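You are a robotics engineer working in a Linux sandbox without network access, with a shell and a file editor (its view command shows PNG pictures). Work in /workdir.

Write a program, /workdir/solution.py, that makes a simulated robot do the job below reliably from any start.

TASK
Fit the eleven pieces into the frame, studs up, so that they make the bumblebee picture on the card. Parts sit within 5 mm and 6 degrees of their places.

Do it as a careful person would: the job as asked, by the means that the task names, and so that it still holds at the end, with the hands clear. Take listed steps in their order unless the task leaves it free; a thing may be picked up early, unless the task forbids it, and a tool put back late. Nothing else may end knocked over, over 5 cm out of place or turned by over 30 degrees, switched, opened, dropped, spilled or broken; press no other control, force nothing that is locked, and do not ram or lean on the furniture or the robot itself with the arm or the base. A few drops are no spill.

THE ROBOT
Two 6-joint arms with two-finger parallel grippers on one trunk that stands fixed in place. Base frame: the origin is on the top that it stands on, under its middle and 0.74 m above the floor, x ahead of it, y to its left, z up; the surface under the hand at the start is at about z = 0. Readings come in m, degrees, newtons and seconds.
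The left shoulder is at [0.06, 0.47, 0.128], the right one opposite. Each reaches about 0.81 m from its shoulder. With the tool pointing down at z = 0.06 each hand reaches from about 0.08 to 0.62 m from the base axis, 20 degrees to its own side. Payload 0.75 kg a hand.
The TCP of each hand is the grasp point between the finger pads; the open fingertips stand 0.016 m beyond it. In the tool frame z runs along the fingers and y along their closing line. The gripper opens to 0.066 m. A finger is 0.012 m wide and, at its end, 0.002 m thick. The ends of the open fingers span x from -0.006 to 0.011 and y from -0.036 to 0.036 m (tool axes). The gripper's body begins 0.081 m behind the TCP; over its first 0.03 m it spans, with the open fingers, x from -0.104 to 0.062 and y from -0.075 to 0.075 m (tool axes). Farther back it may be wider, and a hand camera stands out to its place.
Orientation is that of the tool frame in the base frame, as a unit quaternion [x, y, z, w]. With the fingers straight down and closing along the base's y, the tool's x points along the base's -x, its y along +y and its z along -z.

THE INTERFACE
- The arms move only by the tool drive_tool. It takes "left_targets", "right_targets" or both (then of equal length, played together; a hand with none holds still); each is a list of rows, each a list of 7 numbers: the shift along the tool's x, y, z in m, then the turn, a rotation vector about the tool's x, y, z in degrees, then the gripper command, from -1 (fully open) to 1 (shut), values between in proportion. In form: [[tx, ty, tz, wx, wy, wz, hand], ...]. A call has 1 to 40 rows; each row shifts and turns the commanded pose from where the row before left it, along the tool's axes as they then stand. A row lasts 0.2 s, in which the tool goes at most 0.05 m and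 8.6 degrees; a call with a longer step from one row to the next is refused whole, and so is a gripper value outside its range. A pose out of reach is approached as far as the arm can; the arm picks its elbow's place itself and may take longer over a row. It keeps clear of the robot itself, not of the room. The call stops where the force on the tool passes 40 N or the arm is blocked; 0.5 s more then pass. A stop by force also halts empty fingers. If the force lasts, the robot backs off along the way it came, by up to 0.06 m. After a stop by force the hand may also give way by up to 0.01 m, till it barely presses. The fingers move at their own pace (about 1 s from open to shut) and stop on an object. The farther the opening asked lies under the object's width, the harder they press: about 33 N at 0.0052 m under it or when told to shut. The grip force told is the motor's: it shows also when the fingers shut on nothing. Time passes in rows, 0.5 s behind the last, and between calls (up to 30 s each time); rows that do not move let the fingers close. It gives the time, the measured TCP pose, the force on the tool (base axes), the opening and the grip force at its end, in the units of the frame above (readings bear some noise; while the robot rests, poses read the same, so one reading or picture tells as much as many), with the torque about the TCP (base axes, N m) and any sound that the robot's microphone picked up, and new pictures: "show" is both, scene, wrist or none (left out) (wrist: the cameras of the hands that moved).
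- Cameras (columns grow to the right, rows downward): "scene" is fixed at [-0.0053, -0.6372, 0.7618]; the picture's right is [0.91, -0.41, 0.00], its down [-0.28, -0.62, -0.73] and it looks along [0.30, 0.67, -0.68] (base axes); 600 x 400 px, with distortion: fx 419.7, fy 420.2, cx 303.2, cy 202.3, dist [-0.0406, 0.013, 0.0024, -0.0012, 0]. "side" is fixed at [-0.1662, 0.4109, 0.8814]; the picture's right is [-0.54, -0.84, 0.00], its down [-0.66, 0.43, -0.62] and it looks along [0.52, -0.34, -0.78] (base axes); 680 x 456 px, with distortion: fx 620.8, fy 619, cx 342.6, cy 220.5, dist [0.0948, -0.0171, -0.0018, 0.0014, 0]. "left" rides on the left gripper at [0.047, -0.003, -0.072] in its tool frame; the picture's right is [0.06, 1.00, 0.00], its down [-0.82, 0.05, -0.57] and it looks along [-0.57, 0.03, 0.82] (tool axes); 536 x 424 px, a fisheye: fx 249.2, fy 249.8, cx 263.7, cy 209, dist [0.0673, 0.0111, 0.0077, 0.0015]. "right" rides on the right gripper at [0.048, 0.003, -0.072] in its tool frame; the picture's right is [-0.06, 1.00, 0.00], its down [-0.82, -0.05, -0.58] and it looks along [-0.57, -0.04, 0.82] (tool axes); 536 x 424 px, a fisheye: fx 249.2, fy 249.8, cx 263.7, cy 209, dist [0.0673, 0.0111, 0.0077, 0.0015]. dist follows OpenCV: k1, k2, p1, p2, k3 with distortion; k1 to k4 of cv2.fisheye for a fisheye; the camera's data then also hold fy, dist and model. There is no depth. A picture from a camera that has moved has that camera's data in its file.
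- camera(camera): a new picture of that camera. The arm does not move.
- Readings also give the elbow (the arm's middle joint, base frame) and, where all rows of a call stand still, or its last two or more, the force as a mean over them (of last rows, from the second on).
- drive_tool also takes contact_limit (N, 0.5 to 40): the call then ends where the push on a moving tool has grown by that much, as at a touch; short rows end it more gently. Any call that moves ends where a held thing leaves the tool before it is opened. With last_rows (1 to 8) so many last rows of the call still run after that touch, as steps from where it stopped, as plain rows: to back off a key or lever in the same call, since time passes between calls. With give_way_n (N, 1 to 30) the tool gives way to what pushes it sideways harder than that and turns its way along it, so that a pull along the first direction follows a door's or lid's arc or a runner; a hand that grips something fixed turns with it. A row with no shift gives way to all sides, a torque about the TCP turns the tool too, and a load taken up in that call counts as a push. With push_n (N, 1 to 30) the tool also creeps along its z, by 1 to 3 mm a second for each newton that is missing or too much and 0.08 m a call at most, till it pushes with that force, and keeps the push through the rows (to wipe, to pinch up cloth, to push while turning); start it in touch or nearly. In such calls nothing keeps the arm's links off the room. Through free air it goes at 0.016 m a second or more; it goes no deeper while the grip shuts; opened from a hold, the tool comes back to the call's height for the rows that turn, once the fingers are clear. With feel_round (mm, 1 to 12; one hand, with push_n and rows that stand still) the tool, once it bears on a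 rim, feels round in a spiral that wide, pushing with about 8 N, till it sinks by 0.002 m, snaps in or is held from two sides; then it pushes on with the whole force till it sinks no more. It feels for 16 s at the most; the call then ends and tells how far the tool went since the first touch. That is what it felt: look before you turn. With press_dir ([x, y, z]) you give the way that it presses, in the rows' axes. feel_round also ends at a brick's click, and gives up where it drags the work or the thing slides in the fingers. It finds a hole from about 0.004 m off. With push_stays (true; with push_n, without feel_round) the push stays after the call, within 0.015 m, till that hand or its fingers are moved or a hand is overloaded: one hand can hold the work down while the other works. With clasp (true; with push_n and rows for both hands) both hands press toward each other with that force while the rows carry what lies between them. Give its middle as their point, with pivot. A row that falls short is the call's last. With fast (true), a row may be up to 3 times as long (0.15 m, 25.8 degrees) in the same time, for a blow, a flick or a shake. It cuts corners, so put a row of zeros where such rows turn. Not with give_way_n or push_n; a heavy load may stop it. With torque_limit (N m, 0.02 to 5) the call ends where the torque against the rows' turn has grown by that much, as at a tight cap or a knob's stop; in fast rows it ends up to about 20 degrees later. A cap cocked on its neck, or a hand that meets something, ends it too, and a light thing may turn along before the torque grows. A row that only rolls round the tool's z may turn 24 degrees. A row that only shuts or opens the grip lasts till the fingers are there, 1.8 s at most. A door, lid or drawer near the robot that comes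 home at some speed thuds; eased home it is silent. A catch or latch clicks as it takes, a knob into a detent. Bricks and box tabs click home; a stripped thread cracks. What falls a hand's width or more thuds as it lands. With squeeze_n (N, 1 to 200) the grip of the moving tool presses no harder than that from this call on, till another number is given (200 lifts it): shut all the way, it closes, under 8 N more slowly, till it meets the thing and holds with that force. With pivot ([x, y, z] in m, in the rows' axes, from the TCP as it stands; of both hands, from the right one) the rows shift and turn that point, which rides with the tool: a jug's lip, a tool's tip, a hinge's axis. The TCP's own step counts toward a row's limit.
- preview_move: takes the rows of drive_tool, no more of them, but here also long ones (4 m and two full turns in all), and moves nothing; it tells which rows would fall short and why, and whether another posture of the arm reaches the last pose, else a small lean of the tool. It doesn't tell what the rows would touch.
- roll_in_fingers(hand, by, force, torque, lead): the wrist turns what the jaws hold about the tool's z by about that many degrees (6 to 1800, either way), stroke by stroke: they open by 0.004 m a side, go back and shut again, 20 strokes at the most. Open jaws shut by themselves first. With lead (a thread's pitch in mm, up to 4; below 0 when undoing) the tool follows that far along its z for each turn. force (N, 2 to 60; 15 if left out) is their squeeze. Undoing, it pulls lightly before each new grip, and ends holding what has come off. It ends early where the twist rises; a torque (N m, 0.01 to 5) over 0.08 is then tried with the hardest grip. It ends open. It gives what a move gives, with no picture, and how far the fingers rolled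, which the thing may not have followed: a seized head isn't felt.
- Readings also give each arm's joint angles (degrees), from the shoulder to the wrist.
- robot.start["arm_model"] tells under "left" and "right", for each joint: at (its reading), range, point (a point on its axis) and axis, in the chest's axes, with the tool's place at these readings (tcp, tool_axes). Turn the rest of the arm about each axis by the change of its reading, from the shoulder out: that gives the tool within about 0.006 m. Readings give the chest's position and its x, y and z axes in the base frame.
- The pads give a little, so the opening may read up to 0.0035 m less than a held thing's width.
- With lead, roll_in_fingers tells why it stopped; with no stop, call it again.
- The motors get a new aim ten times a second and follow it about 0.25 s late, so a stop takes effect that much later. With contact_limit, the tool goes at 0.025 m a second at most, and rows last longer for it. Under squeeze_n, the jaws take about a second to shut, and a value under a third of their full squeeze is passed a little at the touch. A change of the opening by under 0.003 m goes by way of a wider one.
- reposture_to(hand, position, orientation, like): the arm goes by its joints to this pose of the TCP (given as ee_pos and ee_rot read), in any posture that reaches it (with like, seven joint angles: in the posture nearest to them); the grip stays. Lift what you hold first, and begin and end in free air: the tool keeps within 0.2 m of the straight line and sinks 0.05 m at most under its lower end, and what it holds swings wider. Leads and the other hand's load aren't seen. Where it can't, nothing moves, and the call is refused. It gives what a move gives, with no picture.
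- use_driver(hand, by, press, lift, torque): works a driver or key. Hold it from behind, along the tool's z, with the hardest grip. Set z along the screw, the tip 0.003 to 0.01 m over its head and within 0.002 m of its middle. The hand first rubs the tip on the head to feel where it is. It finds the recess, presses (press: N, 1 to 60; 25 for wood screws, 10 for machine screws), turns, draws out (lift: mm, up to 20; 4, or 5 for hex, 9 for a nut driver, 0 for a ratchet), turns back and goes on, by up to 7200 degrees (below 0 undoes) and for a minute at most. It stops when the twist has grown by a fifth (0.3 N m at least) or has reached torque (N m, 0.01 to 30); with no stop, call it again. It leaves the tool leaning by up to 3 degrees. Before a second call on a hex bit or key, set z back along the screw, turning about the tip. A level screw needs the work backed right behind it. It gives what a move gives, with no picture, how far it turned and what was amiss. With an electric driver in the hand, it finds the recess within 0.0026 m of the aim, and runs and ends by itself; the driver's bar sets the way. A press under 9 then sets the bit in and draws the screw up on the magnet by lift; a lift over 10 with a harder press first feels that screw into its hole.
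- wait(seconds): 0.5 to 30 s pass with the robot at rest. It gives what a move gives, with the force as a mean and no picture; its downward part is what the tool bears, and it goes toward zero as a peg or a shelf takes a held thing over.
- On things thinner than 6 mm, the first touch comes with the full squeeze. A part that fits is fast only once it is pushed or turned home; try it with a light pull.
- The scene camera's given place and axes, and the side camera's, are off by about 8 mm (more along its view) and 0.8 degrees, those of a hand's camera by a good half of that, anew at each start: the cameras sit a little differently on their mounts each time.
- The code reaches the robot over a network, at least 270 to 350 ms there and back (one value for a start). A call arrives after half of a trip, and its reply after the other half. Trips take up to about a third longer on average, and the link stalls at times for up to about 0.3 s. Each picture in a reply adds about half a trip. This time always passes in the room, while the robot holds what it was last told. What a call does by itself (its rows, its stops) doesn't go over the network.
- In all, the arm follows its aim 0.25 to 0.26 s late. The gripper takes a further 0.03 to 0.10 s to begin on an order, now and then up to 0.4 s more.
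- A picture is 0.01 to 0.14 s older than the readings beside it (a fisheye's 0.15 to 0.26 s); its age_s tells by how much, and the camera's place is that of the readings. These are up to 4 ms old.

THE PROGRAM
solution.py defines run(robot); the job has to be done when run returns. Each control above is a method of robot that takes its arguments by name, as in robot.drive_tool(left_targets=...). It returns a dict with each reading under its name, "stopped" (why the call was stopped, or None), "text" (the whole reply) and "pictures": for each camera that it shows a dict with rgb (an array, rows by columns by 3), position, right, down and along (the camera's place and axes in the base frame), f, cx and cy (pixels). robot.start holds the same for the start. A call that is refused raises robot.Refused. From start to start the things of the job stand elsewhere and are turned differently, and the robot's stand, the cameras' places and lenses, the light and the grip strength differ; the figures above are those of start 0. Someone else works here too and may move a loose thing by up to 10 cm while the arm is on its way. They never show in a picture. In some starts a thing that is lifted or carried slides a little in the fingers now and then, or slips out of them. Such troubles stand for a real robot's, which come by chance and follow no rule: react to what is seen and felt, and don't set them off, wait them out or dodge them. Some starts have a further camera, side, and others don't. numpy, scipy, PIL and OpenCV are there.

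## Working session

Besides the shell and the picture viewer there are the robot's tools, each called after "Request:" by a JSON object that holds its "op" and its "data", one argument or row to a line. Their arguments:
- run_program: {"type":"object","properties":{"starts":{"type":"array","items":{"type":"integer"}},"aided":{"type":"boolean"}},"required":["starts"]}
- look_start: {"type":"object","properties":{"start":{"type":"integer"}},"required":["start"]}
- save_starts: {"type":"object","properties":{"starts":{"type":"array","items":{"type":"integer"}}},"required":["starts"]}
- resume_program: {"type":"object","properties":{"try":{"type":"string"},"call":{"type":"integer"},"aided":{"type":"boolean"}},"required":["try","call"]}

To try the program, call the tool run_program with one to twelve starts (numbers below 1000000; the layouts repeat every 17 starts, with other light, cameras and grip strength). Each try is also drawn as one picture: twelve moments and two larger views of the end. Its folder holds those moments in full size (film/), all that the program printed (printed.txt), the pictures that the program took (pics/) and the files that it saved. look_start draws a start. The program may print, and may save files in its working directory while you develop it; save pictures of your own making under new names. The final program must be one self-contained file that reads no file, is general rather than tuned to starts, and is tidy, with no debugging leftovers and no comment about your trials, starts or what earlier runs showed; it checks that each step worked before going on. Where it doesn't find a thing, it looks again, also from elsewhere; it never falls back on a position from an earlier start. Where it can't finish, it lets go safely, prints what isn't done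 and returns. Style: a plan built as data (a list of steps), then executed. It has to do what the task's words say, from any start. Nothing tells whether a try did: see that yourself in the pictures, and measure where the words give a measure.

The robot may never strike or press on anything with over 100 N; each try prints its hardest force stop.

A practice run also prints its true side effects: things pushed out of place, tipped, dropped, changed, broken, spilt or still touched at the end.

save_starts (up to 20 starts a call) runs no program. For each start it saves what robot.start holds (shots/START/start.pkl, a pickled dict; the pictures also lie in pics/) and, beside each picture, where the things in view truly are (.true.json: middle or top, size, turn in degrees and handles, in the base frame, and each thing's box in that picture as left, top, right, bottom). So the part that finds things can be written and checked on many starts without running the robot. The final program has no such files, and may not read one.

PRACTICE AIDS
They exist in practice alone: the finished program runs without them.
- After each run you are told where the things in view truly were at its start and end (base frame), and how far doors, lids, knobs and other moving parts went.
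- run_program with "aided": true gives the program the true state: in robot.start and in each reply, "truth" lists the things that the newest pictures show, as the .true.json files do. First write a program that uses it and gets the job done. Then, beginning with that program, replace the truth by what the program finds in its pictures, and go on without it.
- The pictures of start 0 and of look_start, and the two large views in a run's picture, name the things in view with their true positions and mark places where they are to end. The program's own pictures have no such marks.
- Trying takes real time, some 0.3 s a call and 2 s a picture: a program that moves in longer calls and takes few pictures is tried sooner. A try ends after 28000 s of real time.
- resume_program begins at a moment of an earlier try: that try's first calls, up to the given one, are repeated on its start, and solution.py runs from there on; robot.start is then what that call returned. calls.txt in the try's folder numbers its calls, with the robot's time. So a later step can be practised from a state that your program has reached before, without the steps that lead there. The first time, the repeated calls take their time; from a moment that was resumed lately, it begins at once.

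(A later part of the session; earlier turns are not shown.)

```bash
cd /workdir; cat src/10_base.py src/20_shapes.py
```

```text
import itertools

import cv2
import numpy as np
from scipy.optimize import least_squares
from scipy.spatial.transform import Rotation

# Lengths are in millimetres and angles in radians, unless a name says otherwise.
DEG = np.pi / 180

# ---------------------------------------------------------------- the puzzle

STUDS = """
bbbbbbbbbbbbbbbbbbbyyyyb
bbbbbbwwwbbbwwwbbbyyyyyy
bbbbbwwwwwbwwwwwbbyyyyyy
bkbbbwwwwwbwwwwwbbbyyyyb
bbkbbbwwwwbwwwwbbbbbbbbb
bbbkbbbwwwbwwwbbbbbbbbbb
bbbkkkyykkyykkyybbbbbbbb
bbkkkkyykkyykkyykbbbbbbb
bkkwkkyykkyykkyykkbbbbbb
bkkkkkyykkyykkyykkkkbbbb
bkrrkkyykkyykkyykkbbrrrb
bbkkkkyykkyykkyykbbrryrr
bbbbbkyykkyykkyybbbrryrr
bbbbbbbkbbkbbkbbbbbbrrrb
bwbbbbkbbkbbkbbbbbbbbgbb
wywbbbbbbbbbbbbbgbbgbgbg
gwggbgggbggbgggbgggggggg
gggggggggggggggggggggggg
""".split()
TILING = """
HHCSSLLL
HCCSSGGL
HCCGGGPL
TTTTOOPP
MMBOONPN
MBBBBNNN
""".split()
NAMES = {"H": "hooked", "C": "chunky", "S": "square", "L": "large corner", "G": "long stepped",
         "P": "pronged", "T": "straight", "O": "short stepped", "M": "small corner",
         "B": "branched", "N": "notched"}

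PITCH, CELL = 8.0, 24.0
INSET = 0.5                     # a piece's sides stand this far inside its cells
BODY, STUD, STUD_RADIUS = 16.0, 1.7, 2.4
INNER = np.array([97.1, 73.1])  # half sizes of the frame
OUTER = np.array([112.35, 88.35])
WALL_FOOT, FLOOR, RIM = 6.5, 9.0, 15.5     # heights in the frame as a camera sees them; pieces rest at FLOOR
PLATE = np.array([[-35.2, -86.6], [35.2, -74.3]])
BOARD = np.array([395.0, 160.0])
BOARD_TOP, BOARD_RIM = 9.0, 6.0
CARD_PITCH, CARD_WIDTH, CARD_LENGTH, CARD_MARGIN, CARD_SLOPE = 13.73, 420.0, 302.0, 31.4, 60.3 * DEG

GROUND, BLUE, GREEN, RED, YELLOW, WHITE, BLACK, WOOD, GOLD, LINING, GREY, TABLE, BESIDE = range(13)
STUD_COLOURS = np.array([[" bgrywk".index(c) for c in row] for row in STUDS[::-1]]).T


# ---------------------------------------------------------------- poses (single ones or stacks)

X, Y, Z = np.eye(3)


def pose(shift=(0, 0, 0), turn=(0, 0, 0)):
    shift, turn = np.broadcast_arrays(np.array(shift, float), np.array(turn, float))
    matrix = np.zeros(shift.shape[:-1] + (4, 4))
    matrix[..., :3, :3] = Rotation.from_rotvec(turn.reshape(-1, 3).copy()).as_matrix().reshape(shift.shape + (3,))
    matrix[..., :3, 3], matrix[..., 3, 3] = shift, 1
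    return matrix


def about(axis, angle):
    return pose(turn=np.multiply.outer(angle, axis))


def flat(x, y, z, yaw):
    return pose((x, y, z), (0, 0, yaw))


def raised(matrix, height):
    return pose((0, 0, height)) @ matrix


def inverse(matrix):
    return np.linalg.inv(matrix)


def apply(matrix, points):
    shift = matrix[..., :3, 3]
    return np.asarray(points) @ np.swapaxes(matrix[..., :3, :3], -1, -2) + (shift[:, None] if shift.ndim > 1 else shift)


def twist(matrix):
    return np.concatenate([matrix[..., :3, 3], Rotation.from_matrix(matrix[..., :3, :3]).as_rotvec()], -1)


def between(start, end):
    """The shift and turn from one pose to another, in the first one's axes."""
    return twist(inverse(start) @ end)


def heading(matrix):
    return np.arctan2(matrix[..., 1, 0], matrix[..., 0, 0])


def slant(matrix):
    return np.arccos(np.clip(np.abs(matrix[..., 2, 2]), 0, 1))


def wrap(angle):
    return (angle + np.pi) % (2 * np.pi) - np.pi


def norm(vectors):
    return np.linalg.norm(vectors, axis=-1)


# ---------------------------------------------------------------- solid models

def line_samples(start, end, spacing):
    start, end = np.array(start, float), np.array(end, float)
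    length = norm(end - start)
    count = max(1, int(round(length / spacing)))
    share = (np.arange(count)[:, None] + 0.5) / count
    return np.c_[start + share * (end - start), np.tile((end - start) / length, (count, 1))]


def ring_samples(low, high, z, spacing):
    corners = [(low[0], low[1], z), (high[0], low[1], z), (high[0], high[1], z), (low[0], high[1], z)]
    return np.vstack([line_samples(corners[k - 1], corners[k], spacing) for k in range(4)])


def marks(spots, z, material, weight=1.0):
    return np.stack(np.broadcast_arrays(spots[:, 0], spots[:, 1], z, material, weight), -1)


class Shape:
    """Painted boxes, samples (point, direction) of the edges that may show,
    and marks (point, material, weight) by which it is searched for."""

    def ready(self, boxes, edges, marks):
        self.boxes, self.edges, self.marks = np.array(boxes, float), np.vstack(edges), np.vstack(marks)
        low, high = self.boxes[:, 0].min(0), self.boxes[:, 1].max(0)
        self.middle, self.radius = (low + high) / 2, norm(high - low) / 2 + STUD

    def cast(self, origin, rays):
        """Depth and material where rays in the shape's own axes first meet it."""
        rays = np.where(np.abs(rays) < 1e-9, 1e-9, rays)
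        depth = np.full(len(rays), np.inf)
        for low, high in self.boxes:
            a, b = ((low - origin) / rays).T, ((high - origin) / rays).T
            near, far = np.minimum(a, b).max(0), np.maximum(a, b).min(0)
            depth = np.where((near < far) & (near > 0), np.minimum(depth, near), depth)
        depth = self.relief(origin, rays, depth)
        material = np.full(len(rays), GROUND)
        hit = np.isfinite(depth)
        material[hit] = self.paint(origin + rays[hit] * depth[hit, None])
        return depth, material

    def relief(self, origin, rays, depth):
        return depth

    def gap(self, points):
        """How far points lie outside the shape along its axes; below 0 inside it."""
        points = points[..., None, :]
        return np.maximum(self.boxes[:, 0] - points, points - self.boxes[:, 1]).max(-1).min(-1)


class PieceShape(Shape):
    """Origin under the middle of the bounding box, x to the picture's right, y to its top."""

    def __init__(self, letter):
        cells = np.array([[c == letter for c in row] for row in TILING[::-1]]).T
        low, high = np.argwhere(cells).min(0), np.argwhere(cells).max(0) + 1
        self.cells = cells[low[0]:high[0], low[1]:high[1]]
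        self.half = (high - low) * CELL / 2
        self.home = np.r_[(low + high - cells.shape) * CELL / 2, FLOOR]
        colours = STUD_COLOURS * np.kron(cells, np.ones((3, 3), int))
        self.colours = np.pad(colours[3 * low[0]:3 * high[0], 3 * low[1]:3 * high[1]], 1)
        self.studs = (np.argwhere(self.colours) - 0.5) * PITCH - self.half
        around = cv2.dilate((self.colours > 0).astype(np.uint8), np.ones((3, 3))) > (self.colours > 0)
        self.ready(list(self.rectangles()), list(self.seams()), [
            marks(self.studs, BODY, self.colours[self.colours > 0]),
            marks((np.argwhere(around) - 0.5) * PITCH - self.half, BODY, BESIDE, 0.6)])

    def rectangles(self):
        spans = [itertools.combinations(range(n + 1), 2) for n in self.cells.shape]
        full = [(a, c, b, d) for (a, b), (c, d) in itertools.product(*spans) if self.cells[a:b, c:d].all()]
        for box in full:
            if not any(other != box and other[0] <= box[0] and other[1] <= box[1]
                       and other[2] >= box[2] and other[3] >= box[3] for other in full):
                yield [np.r_[np.array(box[:2]) * CELL - self.half + INSET, 0],
                       np.r_[np.array(box[2:]) * CELL - self.half - INSET, BODY]]

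    def seams(self):
        solid = self.colours > 0
        for i, j in np.ndindex(solid.shape[0] - 1, solid.shape[1] - 1):
            corner = np.array([i, j]) * PITCH - self.half
            for across, along in ((np.array([1, 0]), np.array([0, 1])), (np.array([0, 1]), np.array([1, 0]))):
                a, b = self.colours[tuple([i, j] + along)], self.colours[i + 1, j + 1]
                if a != b:
                    start = corner + across * INSET * (int(b > 0) - int(a > 0))
                    for z in (BODY,) if a and b else (BODY, 0):
                        yield line_samples([*start, z], [*(start + along * PITCH), z], PITCH / 3)
            block = solid[i:i + 2, j:j + 2].astype(int)
            if 0 < block.sum() < 4:
                spot = corner + INSET * np.sign([np.diff(block.sum(1))[0], np.diff(block.sum(0))[0]])
                yield line_samples([*spot, 1], [*spot, BODY - 1], 3.5)

    def paint(self, points):
        index = np.floor((points[:, :2] + self.half) / PITCH).astype(int) + 1
        index = np.clip(index, 0, np.array(self.colours.shape) - 1)
        return self.colours[index[:, 0], index[:, 1]]

    def relief(self, origin, rays, depth):
        reach = (BODY + STUD - origin[2]) / rays[:, 2]
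        spots = origin + rays * reach[:, None]
        on_stud = norm((spots[:, :2] + self.half) % PITCH - PITCH / 2) < STUD_RADIUS
        return np.where(on_stud & (reach > 0) & (reach < depth) & (self.paint(spots) > 0), reach, depth)


class FrameShape(Shape):
    """Origin under the frame's middle, the name plate toward -y."""

    def __init__(self):
        (a, b), (c, d) = INNER, OUTER
        boxes = [[(-c, -d, 0), (c, -b, RIM)], [(-c, b, 0), (c, d, RIM)], [(-c, -d, 0), (-a, d, RIM)],
                 [(a, -d, 0), (c, d, RIM)], [(-a, -b, 0), (a, b, WALL_FOOT)]]
        rings = ((-INNER, INNER, RIM), (-INNER, INNER, WALL_FOOT), (-OUTER, OUTER, RIM))
        bands = ((INNER - 12, LINING, 0.5), (INNER + 8, WOOD, 1), (OUTER + 14, GROUND, 0.5))
        plate = ring_samples(PLATE[0] + 4, PLATE[1] - 4, 0, 16)
        self.ready(boxes, [ring_samples(*ring, 4.0) for ring in rings],
                   [marks(plate, RIM, GOLD), marks(-plate, RIM, WOOD),
                    *(marks(ring_samples(-half, half, 0, 20), RIM, *rest) for half, *rest in bands)])

    def paint(self, points):
        return np.where((np.abs(points[:, :2]) < INNER - 1e-3).all(1), LINING, WOOD)


class BoardShape:
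    """The grey board under the frame. It is searched for but not fitted."""

    def __init__(self):
        inner = BOARD - BOARD_RIM
        self.marks = np.vstack([marks(ring_samples(-inner - gap, inner + gap, 0, 50), BOARD_TOP, material)
                                for gap, material in ((-20, GREY), (-6, GREY), (6, TABLE), (20, TABLE))])


class CardShape:
    """Origin at the middle of the front foot, x to the picture's right. It is searched for but not fitted."""

    def __init__(self):
        index = np.argwhere(STUD_COLOURS)
        index = index[index[:, 1] % 2 == 0]
        face = np.c_[(index + 0.5 - [12, 0]) * CARD_PITCH + [0, CARD_MARGIN], np.zeros(len(index))]
        points = apply(about(X, CARD_SLOPE), face)
        self.marks = marks(points, points[:, 2], STUD_COLOURS[tuple(index.T)])
        outline = ring_samples((-CARD_WIDTH / 2, 0), (CARD_WIDTH / 2, CARD_LENGTH), 0, 20)
        self.outline = apply(about(X, CARD_SLOPE), outline[:, :3])

    def gap(self, points):
        x, y, z = np.moveaxis(points, -1, 0)
        ridge = CARD_LENGTH * np.cos(CARD_SLOPE)
        front = z * np.cos(CARD_SLOPE) - y * np.sin(CARD_SLOPE)
        return np.maximum.reduce([np.abs(x) - CARD_WIDTH / 2, front, z - CARD_LENGTH * np.sin(CARD_SLOPE), y - ridge - 50])


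def finger_outline(opening, corners, spacing):
    """For each finger, samples along corners that count y outward from its pad."""
    for side in (-1, 1):
        points = ((np.array(corners) + [0, opening / 2, 0]) * [1, side, 1])[::side]
        yield np.vstack([line_samples(a, b, spacing) for a, b in zip(points, points[1:])])


# How a finger shows to its own hand's camera, from the middle of its tip: the sharp part, and all that it hides.
FINGER_EDGE = [(9.7, 15.9, -27.9), (5.1, 1.3, 0), (5, 0, 0), (-5.05, 0, 0), (-13.3, 2.2, -23)]
FINGER_COVER = [(-40, 200, -97), (60, 200, -60), (19, 70, -55), (16, 34, -52), (12.5, 23.5, -42), *FINGER_EDGE,
                (-33, 5.5, -80), (-40, 5.5, -97)]
```

```bash
cd /workdir; cat src/30_vision.py src/40_search.py
```

```text
# ---------------------------------------------------------------- pictures

# Colour classes in (log brightness, log red/green, log blue/green): means, spreads and the three correlations.
COLOUR_CLASSES = [
    ((5.16, 0.02, -0.06), (0.23, 0.028, 0.037), (-0.2, 0.2, -0.2)),
    ((5.27, 0.11, -0.22), (0.16, 0.030, 0.038), (-0.2, 0.2, -0.3)),
    ((4.78, -0.46, 0.28), (0.26, 0.090, 0.049), (0.0, -0.1, -0.6)),
    ((4.50, -0.57, -0.49), (0.28, 0.126, 0.093), (0.2, 0.4, 0.7)),
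    ((4.51, 0.89, -0.08), (0.25, 0.164, 0.077), (-0.4, 0.3, -0.3)),
    ((4.80, 0.25, -1.37), (0.28, 0.062, 0.395), (-0.7, 0.7, -0.6)),
    ((4.02, -0.01, -0.05), (0.28, 0.072, 0.095), (0.0, 0.1, -0.7)),
    ((4.60, 0.26, -0.30), (0.26, 0.053, 0.071), (-0.1, 0.2, -0.7)),
]
WOOD_REDNESS = 0.17      # shadows on the lining stay below this
# The materials that each colour class may be.
MEANINGS = [(GROUND, WHITE, LINING, GREY), (GROUND, LINING, TABLE, GOLD), (BLUE,), (GREEN,), (RED,), (YELLOW, GOLD),
            (BLACK, LINING), (WOOD,)]
LOOKS = np.array([[material in meaning for material in range(BESIDE)] for meaning in MEANINGS], np.float32)


def colour_features(rgb):
    logs = np.log(rgb + 12.0)
    return np.stack([logs.mean(-1), logs[..., 0] - logs[..., 1], logs[..., 2] - logs[..., 1]], -1)


def class_shares(features):
    scores = []
    for mean, spread, (a, b, c) in COLOUR_CLASSES:
        whitener = np.linalg.cholesky(np.linalg.inv(np.outer(spread, spread) * [[1, a, b], [a, 1, c], [b, c, 1]]))
        white = (features - np.float32(mean)) @ whitener.astype(np.float32)
        scores.append((1 + (white * white).sum(-1) / 8) ** -5.5 * float(np.linalg.det(whitener)))
    scores[-1] *= features[..., 1] > WOOD_REDNESS
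    scores = np.stack(scores, -1)
    return scores / scores.sum(-1, keepdims=True)


def lookup(image, pixels):
    """Interpolated image values at an array of (column, row) places."""
    places = pixels.reshape(-1, pixels.shape[-2], 2).astype(np.float32)
    layers = image.reshape(*image.shape[:2], -1)
    parts = [cv2.remap(layers[..., k:k + 4], places, None, cv2.INTER_LINEAR, borderMode=cv2.BORDER_REPLICATE)
             for k in range(0, layers.shape[2], 4)]
    return np.concatenate([p.reshape(*pixels.shape[:-1], -1) for p in parts], -1)


class Picture:
    def __init__(self, data):
        self.data = data
        self.rgb = data["rgb"].astype(np.float32)
        axes = np.array([data["right"], data["down"], data["along"]]).T
        self.given = pose(np.array(data["position"]) * 1000, Rotation.from_matrix(axes).as_rotvec())
        self.clear = np.zeros(self.rgb.shape[:2], np.uint8)
        self.clear[3:-3, 3:-3] = 1
        if data["model"] == "fisheye":
            rows, columns = np.indices(self.clear.shape)
            self.clear[np.hypot(columns - data["cx"], rows - data["cy"]) > 1.1 * data["f"]] = 0

    def classify(self):
        """Tells for each pixel in plain view how well it suits every material."""
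        features = colour_features(cv2.GaussianBlur(self.rgb, (0, 0), 0.7))
        sample, tint = features[self.clear > 0][::50], np.zeros(3, np.float32)
        for _ in range(3):
            pale = class_shares(sample - tint)[:, :2]
            usual = np.float32([mean for mean, *_ in COLOUR_CLASSES[:2]])
            tint = (pale.sum(1) @ sample - pale.sum(0) @ usual) / (pale.sum() + 20)
        self.shares = class_shares(features - tint) * self.clear[..., None] @ LOOKS

    def project(self, points):
        k = self.data["dist"]
        if self.data["model"] == "fisheye":
            radius = np.hypot(points[..., 0], points[..., 1]) + 1e-9
            angle = np.minimum(np.arctan2(radius, points[..., 2]), 1.5)
            s = angle * angle
            scale = angle * (1 + s * (k[0] + s * (k[1] + s * (k[2] + s * k[3])))) / radius
            x, y = points[..., 0] * scale, points[..., 1] * scale
        else:
            a, b = np.moveaxis(points[..., :2] / np.maximum(points[..., 2:], 1), -1, 0)
            s = np.minimum(a * a + b * b, 2)
            scale = 1 + s * (k[0] + s * (k[1] + s * k[4]))
            x = a * scale + 2 * k[2] * a * b + k[3] * (s + 2 * a * a)
            y = b * scale + 2 * k[3] * a * b + k[2] * (s + 2 * b * b)
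        return np.stack([self.data["f"] * x + self.data["cx"], self.data["fy"] * y + self.data["cy"]], -1)

    def hide(self, outline):
        """Takes what lies behind an outline, given in the camera's axes, out of plain view."""
        polygon = np.rint(self.project(outline)).astype(np.int32)
        cv2.fillPoly(self.clear, [polygon], 0)
        cv2.polylines(self.clear, [polygon], True, 0, 4)

    def sees(self, pixels):
        limit = np.array(self.clear.shape[::-1]) - 1
        index = np.clip(np.rint(pixels), 0, limit).astype(int)
        return self.clear[index[..., 1], index[..., 0]] > 0

    def agreement(self, marks, place):
        """How well the colours suit marks at a pose: 1 if all are in view and right, -1 if all are wrong."""
        pixels = self.project(apply(inverse(self.eye) @ place, marks[:, :3]))
        below = self.project(apply(inverse(self.eye) @ place, marks[:, :3] - BODY * Z))
        material, beside = marks[:, 3].astype(int), marks[:, 3] == BESIDE
        suits = lookup(self.shares, pixels)[np.arange(len(marks)), np.where(beside, GROUND, material)]
        suits = np.maximum(suits, beside * lookup(self.shares, below)[:, GROUND])
        return np.average((2 * suits - 1) * self.sees(pixels), weights=marks[:, 4])

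    def edge_geometry(self, points, tangents):
        """Pixels of edge points, the edges' normals, and how a point's shift moves it along the normal."""
        pixels = self.project(points)
        slopes = np.stack([self.project(points + 0.01 * axis) - pixels for axis in np.eye(3)], -1) / 0.01
        run = np.einsum("nij,nj->ni", slopes, tangents)
        normals = np.c_[-run[:, 1], run[:, 0]] / (norm(run)[:, None] + 1e-9)
        gradients = np.einsum("ni,nij->nj", normals, slopes)
        return pixels, normals, gradients, norm(run) / (norm(gradients) + 1e-9)

    def step_offsets(self, pixels, normals, shaded=0):
        """Where the colour steps along each normal, in pixels, and how sure that is. Brightness counts little,
        and not at all on a side marked as shaded (-1 before the edge, 1 after it)."""
        steps = np.linspace(-3.5, 3.5, 15)
        line = pixels[:, None] + normals[:, None] * steps[:, None]
        aside = np.c_[normals[:, 1], -normals[:, 0]][:, None]
        colours = sum(lookup(self.rgb, line + aside * k) for k in (-1, 0, 1)) / 3
        before, after = colours[:, :3].mean(1), colours[:, -3:].mean(1)
        middle, jump = (before + after) / 2, after - before
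        shaded = np.reshape(shaded, (-1, 1))
        shade = np.where(shaded, middle + shaded * jump / 2, 0.12 * middle)
        axis = jump - shade * ((shade * jump).sum(1) / (25 + (shade * shade).sum(1)))[:, None]
        contrast = np.maximum((axis * jump).sum(1), 1e-6)
        share = np.einsum("nsc,nc->ns", colours - middle[:, None], axis) / contrast[:, None]
        rising = (share[:, :-1] < 0) & (share[:, 1:] >= 0)
        k, rows = rising.argmax(1), np.arange(len(pixels))
        rise = np.maximum(share[rows, k + 1] - share[rows, k], 1e-6)
        offsets = steps[k] - 0.5 * share[rows, k] / rise
        sure = (rising.sum(1) == 1) & (np.abs(offsets) < 2.2) & (contrast > np.where(shaded[:, 0], 60, 150)) & (rise > 0.08)
        return offsets, np.where(sure, 1 / np.sqrt(0.3 ** 2 + 100 / contrast), 0)

    def class_offsets(self, pixels, normals, first, second, reach):
        """Where one colour class gives way to the other along each normal, within reach."""
        steps = np.arange(-reach - 4, reach + 5)
        shares = lookup(self.shares, pixels[:, None] + normals[:, None] * steps[:, None])
        rows = np.arange(len(pixels))
        a, b = (np.cumsum(shares[rows, :, c], 1) for c in (first, second))
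        score = np.minimum(a[:, 3:-5] - a[:, :-8], b[:, 8:] - b[:, 5:-3]) / 3
        score += 0.1 * ((a - b)[:, 3:-5] + (a - b)[:, 4:-4] - (a - b)[:, :-8] - (a - b)[:, 8:]) / 7
        best = (score - 0.3 * np.abs(steps[4:-4]) / reach).argmax(1)
        sure = (score[rows, best] > 0.4) & ((LOOKS.T @ LOOKS)[first, second] == 0)
        return steps[4:-4][best].astype(float), np.where(sure, 1 / (1 + 0.1 * reach), 0)


# ---------------------------------------------------------------- fitting models to a picture

def doubt(shift, height, tilt_deg, yaw_deg):
    return np.array([shift, shift, height, tilt_deg * DEG, tilt_deg * DEG, yaw_deg * DEG])


class Body:
    """A shape (or a camera) with a pose in its parent's axes, and how far that pose is in doubt, if at all."""

    def __init__(self, shape, place=None, doubt=None, parent=None, name=""):
        self.shape, self.place, self.doubt, self.parent, self.name = shape, place, doubt, parent, name

    def chain(self):
        return [self] + (self.parent.chain() if self.parent else [])

    def world(self):
        return self.parent.world() @ self.place if self.parent else self.place

    def attach(self, parent, doubt):
        self.place = inverse(parent.world()) @ self.world() if parent else self.world()
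        self.parent, self.doubt = parent, doubt

    def stiffness(self, change):
        """How hard a pose holds against a change. A thing that was moved lets go of its old pose."""
        if self.doubt.ndim == 2:
            return np.linalg.inv(self.doubt)
        return np.diag(1 / (self.doubt ** 2 + change ** 2 / 6))


def cast(bodies, places, rays):
    """Depth, body number and material that rays from the camera meet first."""
    depth, owner, material = np.full(len(rays), np.inf), np.full(len(rays), -1), np.full(len(rays), GROUND)
    for number, (body, place) in enumerate(zip(bodies, places)):
        middle = apply(place, body.shape.middle)
        near = np.flatnonzero(middle @ middle - (rays @ middle) ** 2 < body.shape.radius ** 2)
        if len(near):
            reach, paint = body.shape.cast(inverse(place)[:3, 3], rays[near] @ place[:3, :3])
            first = reach < depth[near]
            depth[near[first]], owner[near[first]], material[near[first]] = reach[first], number, paint[first]
    return depth, owner, material


def find_edges(picture, camera, bodies, reach):
    """Pairs each cleanly visible edge sample with its place in the picture."""
    view = inverse(camera.world())
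    places = [view @ body.world() for body in bodies]
    local = np.vstack([body.shape.edges for body in bodies])
    owner = np.concatenate([np.full(len(body.shape.edges), k) for k, body in enumerate(bodies)])
    points = np.vstack([apply(p, b.shape.edges[:, :3]) for p, b in zip(places, bodies)])
    tangents = np.vstack([b.shape.edges[:, 3:] @ p[:3, :3].T for p, b in zip(places, bodies)])
    pixels, normals, gradients, broadside = picture.edge_geometry(points, tangents)
    keep = np.flatnonzero(picture.sees(pixels + 4 * normals) & picture.sees(pixels - 4 * normals) & (broadside > 0.3))
    sideways = gradients[keep] / norm(gradients[keep])[:, None] ** 2
    rays = points[keep, None] + sideways[:, None] * np.array([-3, -1.5, -0.3, 0.3, 1.5, 3])[:, None]
    depth, seen, material = (a.reshape(-1, 6) for a in cast(bodies, places, (rays / norm(rays)[..., None]).reshape(-1, 3)))
    own = ((seen[:, 2:4] == owner[keep, None]) & (np.abs(depth[:, 2:4] - norm(points[keep])[:, None]) < 2)).any(1)
    clean = own & (material[:, :3] == material[:, 2:3]).all(1) & (material[:, 3:] == material[:, 3:4]).all(1)
    clean &= material[:, 2] != material[:, 3]
    keep, material = keep[clean], material[clean]
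    if not len(keep):
        return None
    if reach:
        offsets, weights = picture.class_offsets(pixels[keep], normals[keep], material[:, 2], material[:, 3], reach)
    else:
        by_rim = np.isin(material[:, 2:4], (GROUND, LINING)) & (material[:, 3:1:-1] == WOOD)
        offsets, weights = picture.step_offsets(pixels[keep], normals[keep], by_rim @ [-1, 1])
    return {"owner": owner[keep], "local": local[keep, :3], "normals": normals[keep], "weights": weights,
            "pixels": pixels[keep] + normals[keep] * offsets[:, None], "gradients": gradients[keep],
            "material": material[:, 2:4]}


def fit(picture, camera, bodies, beliefs, reaches, starts=()):
    """Moves the bodies that have a believed pose, as far as its doubt lets them, till the models lie on the
    picture's edges. Gives for each model how many of its edge samples should show and how many were met."""
    free = list(beliefs)
    for body, place in starts:
        body.place = place
    counts = np.zeros((len(bodies), 2), int)
    for reach in reaches:
        edges = find_edges(picture, camera, bodies, reach)
        if edges is None:
            break
        signs = np.array([[(f in b.chain()) - (f in camera.chain()) for f in free] for b in bodies])[edges["owner"]]
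        for softness in (3, 1.5, 1):
            eye = camera.world()
            places = np.array([body.world() for body in bodies])[edges["owner"]]
            points = np.einsum("nij,nj->ni", places[:, :3, :3], edges["local"]) + places[:, :3, 3]
            misses = ((edges["pixels"] - picture.project(apply(inverse(eye), points))) * edges["normals"]).sum(1)
            gradients = edges["gradients"] @ eye[:3, :3].T
            columns = []
            for k, body in enumerate(free):
                place = body.world()
                lever = np.cross(points - place[:3, 3], gradients)
                columns.append(np.c_[gradients @ place[:3, :3], lever @ place[:3, :3]] * signs[:, k:k + 1])
            slopes = np.hstack(columns)
            scale = softness * (0.5 + 0.25 * reach)
            weights = 0.3 * edges["weights"] ** 2 / (1 + (misses / scale) ** 2) ** 2
            normal, pull = slopes.T @ (slopes * weights[:, None]), slopes.T @ (weights * misses)
            for k, body in enumerate(free):
                part, back = slice(6 * k, 6 * k + 6), between(body.place, beliefs[body])
                normal[part, part] += body.stiffness(back)
                pull[part] += body.stiffness(back) @ back
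            for body, step in zip(free, np.linalg.solve(normal, pull).reshape(-1, 6)):
                body.place = body.place @ pose(step[:3], step[3:])
        met = (edges["weights"] > 0) & (np.abs(misses) < 1.0)
        counts = np.stack([np.bincount(edges["owner"], w, len(bodies)) for w in (np.ones(len(met)), met)], 1)
        covariance = np.linalg.inv(normal)
        for k, body in enumerate(free):
            body.covariance = covariance[6 * k:6 * k + 6, 6 * k:6 * k + 6]
        picture.last = dict(edges, misses=misses, slopes=slopes, w=weights, normal=normal)
    return counts


def fit_mount(pictures, mount, opening):
    """Where a hand's camera truly sits, from the outline of the fingers in pictures with various backgrounds."""
    blend = Picture(dict(pictures[0].data, rgb=np.mean([picture.rgb for picture in pictures], 0)))
    samples = np.vstack(list(finger_outline(opening, FINGER_EDGE, 1.5)))
    given, brightness = mount, np.log(blend.rgb.max(2) + 10)
    for stage in range(6):
        points, tangents = apply(inverse(mount), samples[:, :3]), samples[:, 3:] @ mount[:3, :3]
        pixels, normals, gradients, _ = blend.edge_geometry(points, tangents)
        if stage == 0:
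            shifts = np.mgrid[-14:15, -14:15, -28:29:2].reshape(3, -1).T
            tried = blend.project(points - shifts[:, None])
            contrast = lookup(brightness, tried + 3 * normals) - lookup(brightness, tried - 3 * normals)
            mount = mount @ pose(shifts[np.minimum(contrast, 0.7).sum((1, 2)).argmax()])
            continue
        offsets, weights = blend.step_offsets(pixels, normals)
        weights = weights / np.hypot(1, offsets * stage / 3)
        trust = 1 / np.array([3, 3, 7, 0.4 * DEG, 0.4 * DEG, 0.4 * DEG])
        slopes = np.vstack([-np.c_[gradients, np.cross(points, gradients)] * weights[:, None], np.diag(trust)])
        step = np.linalg.lstsq(slopes, np.r_[offsets * weights, between(mount, given) * trust], rcond=None)[0]
        mount = mount @ pose(step[:3], step[3:])
    return mount, np.mean((weights > 0) & (np.abs(offsets) < 0.7))


# ---------------------------------------------------------------- searching a picture

GRID = 3.0
AREA = np.stack(np.mgrid[-180:870:GRID, -690:690:GRID], -1)


def spots_within(low, high, stride):
    cells = AREA[::stride, ::stride]
    return cells[(cells >= low).all(-1) & (cells <= high).all(-1)]


class Overhead:
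    """Pictures laid out on level planes, where shapes are tried at every spot and turn."""

    def __init__(self, pictures):
        self.pictures, self.pixels = pictures, {}

    def layer(self, z, material):
        """1 where the plane shows this material, -1 where it shows another, 0 where it is out of view."""
        if material == BESIDE:
            return np.maximum(self.layer(z, GROUND), self.layer(z - BODY, GROUND))
        if z not in self.pixels:
            self.pixels[z] = [picture.project(apply(inverse(picture.eye), np.insert(AREA, 2, z, -1))).astype(np.float32)
                              for picture in self.pictures]
        suits, seen = np.moveaxis(sum(lookup(np.dstack([picture.shares[..., material], picture.clear]), pixels)
                                      for picture, pixels in zip(self.pictures, self.pixels[z])), -1, 0)
        return (2 * suits - seen) / np.maximum(seen, 1)

    def colourful_spots(self, z):
        colour = sum(np.maximum(self.layer(z, material), 0) for material in (BLUE, GREEN, RED, YELLOW))
        return AREA[cv2.blur(colour, (17, 17)) > 0.12]

    def search(self, shape, spots, yaws, foot, count=1):
        """The best distinct poses with their scores, which reach 1 for a perfect match."""
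        stride = np.array([AREA.shape[1], 1])
        index = np.rint((spots - AREA[0, 0]) / GRID).astype(int) @ stride
        offsets = np.rint(apply(about(Z, yaws), shape.marks[:, :3])[..., :2] / GRID).astype(int) @ stride
        layers = {(z, material): self.layer(foot + z, int(material)).ravel()
                  for z, material in np.unique(shape.marks[:, 2:4], axis=0)}
        scores = np.zeros((len(yaws), len(spots)), np.float32)
        for (_, _, z, material, weight), offset in zip(shape.marks, offsets.T):
            scores += np.float32(weight) * layers[z, material].take(index + offset[:, None], mode="clip")
        found = []
        for _ in range(count if len(spots) else 0):
            turn, spot = np.unravel_index(scores.argmax(), scores.shape)
            found.append((scores[turn, spot] / shape.marks[:, 4].sum(), flat(*spots[spot], foot, yaws[turn])))
            scores[np.ix_(np.abs(wrap(yaws - yaws[turn])) < 25 * DEG, norm(spots - spots[spot]) < 14)] = -np.inf
        return found
```

```bash
cd /workdir; cat src/50_arm.py src/60_scene.py
```

```text
# ---------------------------------------------------------------- the arms

# Each joint: its axis, and where it sits in the link before it.
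JOINTS = [(Z, (0, 0, 0)), (Y, (0, 0, 0)), (Y, (59.55, 0, 300)), (Z, (0, 0, 300)), (Y, (0, 0, 0)), (Z, (0, 0, 0))]
UPPER_ARM, UPPER_BEND, FOREARM = np.hypot(59.55, 300), np.arctan2(59.55, 300), 300.0
TIP = pose((3, 0, 16.5))            # the middle of the fingertips, from the TCP; all hand poses mean this point
HAND = pose((0, 0, 199.7)) @ TIP    # the same from the wrist
DOWN = about(Y, np.pi)
WIDEST = 66.0
JOINT_SCATTER = np.array([0.1, 0.11, 0.14, 0.14, 0.17, 0.17]) * DEG     # of the place where a moved joint sticks


class Trouble(Exception):
    """A step did not work."""


class Chain:
    """The geometry of one arm."""

    def __init__(self, shoulder):
        self.shoulder = pose(shoulder)

    def frames(self, joints):
        frames = [self.shoulder]
        for (axis, shift), angle in zip(JOINTS, np.moveaxis(joints, -1, 0)):
            frames.append(frames[-1] @ pose(shift, np.multiply.outer(angle, axis)))
        return frames[1:] + [frames[-1] @ HAND]

    def forward(self, joints):
        return self.frames(joints)[-1]

    def slopes(self, joints, place=None):
        """How each joint shifts and turns a pose that rides with the hand, in that pose's axes."""
        *links, tip = self.frames(joints)
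        links = inverse(tip if place is None else place) @ np.array(links)
        axes = np.einsum("nij,nj->ni", links[:, :3, :3], [axis for axis, _ in JOINTS])
        return np.c_[np.cross(links[:, :3, 3], axes), axes].T

    def stretch(self, tips):
        return norm((tips @ inverse(HAND) - self.shoulder)[..., :3, 3])

    def solve(self, tips):
        wrist = inverse(self.shoulder) @ tips @ inverse(HAND)
        x, y, z = np.moveaxis(wrist[..., :3, 3], -1, 0)
        cosine = np.clip((x * x + y * y + z * z - UPPER_ARM ** 2 - FOREARM ** 2) / (2 * UPPER_ARM * FOREARM), -1, 1)
        bend, waist = np.arccos(cosine), np.arctan2(y, x)
        lean = np.arctan2(np.hypot(x, y), z) - np.arctan2(FOREARM * np.sin(bend), UPPER_ARM + FOREARM * cosine)
        rest = about(Y, -lean - bend) @ about(Z, -waist) @ wrist
        return np.stack([waist, lean - UPPER_BEND, bend + UPPER_BEND, np.arctan2(rest[..., 1, 2], rest[..., 0, 2]),
                         np.arccos(np.clip(rest[..., 2, 2], -1, 1)), np.arctan2(rest[..., 2, 1], -rest[..., 2, 0])], -1)

    def to_polar(self, tip):
        """Bearing, radius and height from the shoulder, then the hand's tilt (two angles) and its spin."""
        x, y, z = (tip - self.shoulder)[:3, 3]
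        local = about(Z, -np.arctan2(y, x)) @ tip
        axis = np.cross(-Z, local[:3, 2])
        tilt = axis * np.arccos(np.clip(-local[2, 2], -1, 1)) / (norm(axis) + 1e-12)
        return np.array([np.arctan2(y, x), np.hypot(x, y), z, *tilt[:2], heading(DOWN @ pose(turn=-tilt) @ local)])

    def from_polar(self, polar):
        bearing, radius, height, a, b, spin = np.moveaxis(polar, -1, 0)
        leaning = pose(np.stack([radius, 0 * radius, height], -1), np.stack([a, b, 0 * a], -1))
        return self.shoulder @ about(Z, bearing) @ leaning @ DOWN @ about(Z, spin)


class Friction:
    """Learns how far each joint rests from its command: the middle and the half width of its dead band."""

    def __init__(self):
        self.learnt = np.zeros((6, 2))
        self.covariance = np.tile(np.diag([0.14 * DEG, 0.05 * DEG]) ** 2, (6, 1, 1))

    def lag(self, joints, directions):
        lever = (UPPER_ARM * np.sin(joints[1] + UPPER_BEND) + FOREARM * np.sin(joints[1] + joints[2])) / 400
        usual = [[0.05, 1.06 * lever - 0.18, 0.55, 0, 0, 0], [0.21, 0.1 + 0.62 * lever, 0.42, 0.17, 0.17, 0.17]]
        middle, half = np.array(usual) * DEG + self.learnt.T
        return middle - directions * half

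    def forget(self, change):
        self.covariance[:, 0, 0] += min(1, norm(change)) * (0.07 * DEG) ** 2

    def learn(self, joints, directions, lags):
        surprise = np.clip(lags - self.lag(joints, directions), -0.6 * DEG, 0.6 * DEG)
        for j in np.flatnonzero(directions):
            effect = np.array([1, -directions[j]])
            shared = self.covariance[j] @ effect
            gain = shared / (effect @ shared + JOINT_SCATTER[j] ** 2)
            self.learnt[j] += gain * surprise[j]
            self.covariance[j] += np.eye(2) * (0.015 * DEG) ** 2 - np.outer(gain, shared)


class Arm(Chain):
    def __init__(self, robot, side):
        start = robot.start
        point = np.array(start["arm_model"][side]["point"][1]) @ np.array(start["chest axes"])
        super().__init__((point + start["chest position"]) * 1000)
        self.robot, self.side, self.friction = robot, side, Friction()
        self.signs = np.array([-1, 1, 1, -1, 1, -1] if side == "left" else [1] * 6)
        self.error = np.zeros(6)       # true joint angles less the read ones
        self.hand = Body(None)
        self.take_reading(start)
        self.given_mount = inverse(self.tip()) @ Picture(start["pictures"][side]).given
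        self.camera = Body(None, self.given_mount, parent=self.hand)
        slopes = self.slopes(self.read)[:3] / 7
        self.covariance, self.last_seen = np.linalg.inv(np.eye(6) / (3 * DEG) ** 2 + slopes.T @ slopes), self.read
        self.command = None
        self.opening = WIDEST

    def take_reading(self, reply):
        rough = np.array(reply[f"{self.side}_joint angles"])[[0, 1, 3, 4, 5, 6]] * self.signs * DEG
        turn = Rotation.from_quat(reply[f"{self.side}_ee_rot"]).as_rotvec()
        miss = between(self.forward(rough), pose(np.array(reply[f"{self.side}_ee_pos"]) * 1000, turn) @ TIP)
        trust = np.repeat([1 / 0.1, 1 / (0.05 * DEG)], 3)
        slopes = np.vstack([self.slopes(rough) * trust[:, None], np.eye(6) / (0.04 * DEG)])
        self.read = rough + np.linalg.lstsq(slopes, np.r_[miss * trust, np.zeros(6)], rcond=None)[0]
        self.width = reply[f"{self.side}_grip_width"] * 1000
        self.hand.place = self.tip()
        self.reply = reply

    def tip(self):
        return self.forward(self.read + self.error)

    def photograph(self):
        picture = Picture(self.robot.camera(camera=self.side)["pictures"][self.side])
        self.read = picture.read = self.solve(picture.given @ inverse(self.given_mount))
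        picture.opening = self.width
        return picture

    def expect(self, joints):
        """Puts the hand where these readings place it, in more doubt the farther it went since it last saw."""
        slopes = self.slopes(joints + self.error)
        gone = np.clip(norm(joints - self.last_seen), 0.01, 1)
        self.hand.place = self.forward(joints + self.error)
        self.hand.doubt = slopes @ self.covariance @ slopes.T + gone * np.diag(doubt(2, 1.5, 0.5, 0.4) ** 2)

    def correct(self, joints):
        """Takes over where a picture has shown the hand to be."""
        self.error = wrap(self.solve(self.hand.place) - joints)
        back = np.linalg.inv(self.slopes(joints + self.error))
        self.covariance, self.last_seen = back @ self.hand.covariance @ back.T, joints

    def take_command(self):
        """Gives the motors an aim of known place, since rows count from the aim and not from the reading."""
        self.command = self.read - self.friction.lag(self.read, 0)
        tcp = self.forward(self.command) @ inverse(TIP)
        like = np.insert(self.command * self.signs / DEG, 2, 0)
        self.take_reading(self.robot.reposture_to(
            hand=self.side, position=(tcp[:3, 3] / 1000).tolist(), like=like.tolist(),
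            orientation=Rotation.from_matrix(tcp[:3, :3]).as_quat().tolist()))

    def drive(self, commands):
        """Leads the motors' aim through these joint angles, one row each unless a step is too long for that."""
        path = [self.command]
        for command in commands:
            step = np.abs(between(*self.forward(np.array([path[-1], command])) @ inverse(TIP)))
            count = int(max(norm(step[:3]) / 46, norm(step[3:]) / (8 * DEG))) + 1
            path += list(np.linspace(path[-1], command, count + 1)[1:])
        tcps = self.forward(np.array(path)) @ inverse(TIP)
        rows = between(tcps[:-1], tcps[1:]) * np.repeat([0.001, 1 / DEG], 3)
        rows = np.c_[rows, np.full(len(rows), 1 - 2 * self.opening / WIDEST)]
        for part in np.array_split(rows, (len(rows) + 39) // 40):
            reply = self.robot.drive_tool(**{f"{self.side}_targets": part.tolist()})
            self.take_reading(reply)
            if reply["stopped"]:
                self.take_command()
                raise Trouble(f"the {self.side} arm was stopped: {reply['stopped']}")
        self.command = path[-1]

    def grip(self, opening):
        self.opening = float(np.clip(opening, 0, WIDEST))
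        self.drive([self.command])

    def follow(self, tips):
        """Travels through a row of poses, to within the dead bands."""
        before = self.read
        goals = self.solve(tips) - self.error
        self.drive([goal - self.friction.lag(goal, 0) for goal in goals])
        self.friction.forget(self.read - before)

    def shift_joints(self, change, pace=8.0):
        """Takes up the slack of the joints that are to move, then moves them together, slowing toward the end."""
        before, directions = self.read, np.sign(change)
        length = norm(between(self.forward(before), self.forward(before + change))[:3])
        shares = 1 - np.linspace(1, 0, int(2 * length / pace) + 3) ** 1.6
        goals = before + np.r_[shares, 1][:, None] * change
        self.drive([goal - self.friction.lag(goal, directions) for goal in goals])
        self.friction.forget(change)
        return directions

    def reach(self, goal, tolerances, rider=np.eye(4), tries=4):
        """Brings the fingertips, or a pose that rides with them, to the goal. Tolerances: sideways, height,
        tilt and yaw. Only those joints move that are worth the scatter they bring."""
        trust = 1 / np.repeat(tolerances, [2, 1, 2, 1])
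        for attempt in range(tries + 1):
            joints = self.read + self.error
            wanted = wrap(self.solve(goal @ inverse(rider)) - joints)
            level = pose(goal[:3, 3])
            slopes = self.slopes(joints + wanted, level) * trust[:, None]
            miss = slopes @ wanted
            if np.abs(miss).max() < 1 or attempt == tries:
                break
            scatter = (norm(slopes.T) * JOINT_SCATTER) ** 2
            options = []
            for chosen in map(np.flatnonzero, itertools.product((0, 1), repeat=6)):
                change = np.zeros(6)
                change[chosen] = np.linalg.lstsq(slopes[:, chosen], miss, rcond=None)[0]
                options.append((norm(miss - slopes @ change) ** 2 + scatter[chosen].sum(), change))
            change = min(options, key=lambda option: option[0])[1]
            if not change.any():
                break
            directions = self.shift_joints(change)
            self.friction.learn(self.read, directions, self.read - self.command)
        return np.abs(miss).max()


# ---------------------------------------------------------------- what lies where

JUST_FOUND = doubt(12, 4, 0.3, 5)
LYING = doubt(1.5, 1, 0.3, 1)
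STANDING_STILL = doubt(0.2, 0.05, 0.03, 0.08)
SEATED = doubt(0.6, 0.3, 0.4, 0.7)
HELD = doubt(1.5, 1.5, 2, 2)
ANYHOW = doubt(6, 6, 6, 6)
WIDE, NARROW = (14, 8, 4, 2, 0, 0), (4, 2, 0, 0)


def shows(counts):
    """Whether enough of a model's edges were met."""
    return (counts[..., 1] >= 20) & (counts[..., 1] >= 0.62 * counts[..., 0])


class Scene:
    def __init__(self):
        self.pieces = {letter: Body(PieceShape(letter), name=f"{name} piece") for letter, name in NAMES.items()}
        self.frame = Body(FrameShape(), name="frame")
        self.card, self.board = Body(CardShape(), name="card"), Body(BoardShape(), name="board")
        self.bodies = [self.frame, *self.pieces.values()]

    def known(self):
        return [body for body in self.bodies if body.place is not None]

    def prepare(self, arm, picture):
        arm.expect(picture.read)
        picture.eye = arm.camera.world()
        for outline in finger_outline(picture.opening, FINGER_COVER, 4):
            picture.hide(apply(inverse(arm.camera.place), outline[:, :3]))
        picture.classify()

    def find(self, picture, overhead, body, feet=(4,)):
        """Searches a whole picture for a body. Gives the poses that its edges bear out, with their merits."""
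        if body is self.frame:
            spots = spots_within((110, -260), (560, 260), 2)
            tries = overhead.search(body.shape, spots, np.arange(0, 180, 3) * DEG, BOARD_TOP, 2)
            tries += [(score, place @ about(Z, np.pi)) for score, place in tries]
        else:
            tries = [entry for foot in feet for entry in overhead.search(
                body.shape, overhead.colourful_spots(foot + BODY), np.arange(0, 360, 7.5) * DEG, foot, 3)]
        found = []
        for score, place in tries:
            if score > max(0.25, 0.7 * max(entry[0] for entry in tries)):
                trial = Body(body.shape, place, ANYHOW)
                expected, met = fit(picture, Body(None, picture.eye), [trial], {trial: place}, (6, 4, 2, 0, 0))[0]
                merit = picture.agreement(body.shape.marks, trial.place) * (met / max(expected, 50)) ** 2
                found.append((merit, trial.place))
        return sorted((entry for entry in found if entry[0] > 0.3), key=lambda entry: -entry[0])

    def match(self, arm, picture, bodies, reaches, starts=()):
        """Fits the hand and the bodies together, leaving out those that fail. Gives the ones that show and
        the ones that should but do not."""
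        arm.expect(picture.read)
        failed, beliefs = [], {link: link.place for body in [arm.hand, *bodies] for link in body.chain()}
        while bodies:
            counts = fit(picture, arm.camera, bodies, beliefs, reaches, [s for s in starts if s[0] in bodies])
            picture.counts = dict(zip(bodies, counts))
            bad = [body for body, count in zip(bodies, counts) if count[0] >= 30 and not shows(count)]
            seen = [body for body, count in zip(bodies, counts) if shows(count)]
            if seen and not bad:
                arm.correct(picture.read)
                picture.eye = arm.camera.world()
                return seen, failed
            for body in beliefs:
                body.place = beliefs[body]
            failed += bad
            bodies = [body for body in bodies if bad and body not in bad]
        return [], failed

    def observe(self, arm, wanted=()):
        """Takes a picture and brings the map up to date. What is wanted, or is not where it was, is searched
        for. Gives the bodies that show."""
        picture = arm.photograph()
        self.prepare(arm, picture)
        reach = 110 + arm.hand.place[2, 3]
        near = [body for body in self.known() if norm((body.world() - arm.hand.place)[:2, 3]) < reach + body.shape.radius]
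        seen, failed = self.match(arm, picture, near, WIDE)
        overhead, starts = Overhead([picture]), []
        for body in self.bodies:
            if body not in seen and (body in wanted or body in failed):
                feet = (body.world()[2, 3],) if body.parent is arm.hand else (4, 19)
                places = [place for _, place in self.find(picture, overhead, body, feet) if self.free(body, place, seen)]
                if places and body.place is None:
                    self.enter(body, places[0])
                starts += [(body, inverse(body.parent.world()) @ p if body.parent else p) for p in places[:1]]
        if starts:
            seen = self.match(arm, picture, list(dict.fromkeys(near + [body for body, _ in starts])), NARROW, starts)[0]
        for body in seen:
            if body.parent is None:
                body.doubt = STANDING_STILL if body is self.frame else LYING
        self.picture = picture
        return seen

    def free(self, body, place, others):
        """Whether a piece at this pose leaves the room alone that other bodies fill."""
        if body is self.frame:
            return True
        inside = apply(place, np.insert(body.shape.studs, 2, BODY / 2, 1))
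        return all(np.mean(other.shape.gap(apply(inverse(other.world()), inside)) < 0) < 0.1
                   for other in [*others, self.card] if other.place is not None)

    def enter(self, body, place):
        """Puts a body on the map."""
        body.place = flat(*place[:2, 3], BOARD_TOP if body is self.frame else place[2, 3], heading(place))
        body.doubt = JUST_FOUND * ([1, 1, 0.02, 0.1, 0.1, 1] if body is self.frame else 1)

    def survey(self, shots):
        """Maps everything from pictures taken high up, and learns how both arms differ from their readings."""
        sightings = []
        for arm, picture in shots:
            self.prepare(arm, picture)
            overhead = Overhead([picture])
            sightings += [(merit, body, place, arm, picture) for body in self.bodies
                          for merit, place in self.find(picture, overhead, body)[:1]]
        best = {body: place for _, body, place, *_ in sorted(sightings, key=lambda entry: entry[0])}
        arms, terms = list({arm: None for arm, _ in shots}), []
        for merit, body, place, arm, picture in sightings:
            if body is self.frame and abs(wrap(heading(place) - heading(best[body]))) > np.pi / 2:
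                place = place @ about(Z, np.pi)
            if norm((place - best[body])[:2, 3]) < 90 and abs(wrap(heading(place) - heading(best[body]))) < 20 * DEG:
                terms.append((merit, self.bodies.index(body), arms.index(arm), picture.read,
                              arm.camera.place @ inverse(picture.eye) @ place))
        if not terms:
            return
        merits, numbers, sides, reads, seen_from_hand = map(np.array, zip(*terms))
        same = (numbers[:, None] == numbers) * merits ** 4
        same /= same.sum(1, keepdims=True)

        def placed(errors):
            tips = np.array([arm.forward(reads + error) for arm, error in zip(arms, errors.reshape(-1, 6))])
            places = tips[sides, np.arange(len(sides))] @ seen_from_hand
            means = np.einsum("ab,bij->aij", same, places)
            feet = np.where(numbers == 0, BOARD_TOP, np.clip(means[:, 2, 3], 0, BOARD_TOP))
            return places, pose(np.c_[means[:, :2, 3], feet]) @ about(Z, heading(means))

        def misfit(errors):
            misses = between(*placed(errors)[::-1]) / doubt(3, 3, 2, 1) * merits[:, None]
            usual = [np.linalg.cholesky(np.linalg.inv(arm.covariance)).T @ error
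                     for arm, error in zip(arms, errors.reshape(-1, 6))]
            return np.r_[misses.ravel(), np.ravel(usual)]

        errors = least_squares(misfit, np.zeros(6 * len(arms)), loss="soft_l1", x_scale=DEG).x
        for arm, error in zip(arms, errors.reshape(-1, 6)):
            arm.error, arm.covariance = error, arm.covariance / 30
        for arm, picture in shots:
            picture.eye = arm.forward(picture.read + arm.error) @ arm.camera.place
        overhead = Overhead([picture for _, picture in shots])
        for body, low, high, stride, spread in ((self.board, (130, -150), (480, 150), 2, 20),
                                                (self.card, (300, -200), (700, 200), 1, 30)):
            yaws = np.arange(-90 - spread, -90 + spread, 1.5) * DEG
            body.place = overhead.search(body.shape, spots_within(low, high, stride), yaws, 0)[0][1]
        for k in np.argsort(-merits):
            body, place = self.bodies[numbers[k]], placed(errors)[1][k]
            if body.place is None and self.free(body, place, self.known()):
                self.enter(body, place)
```

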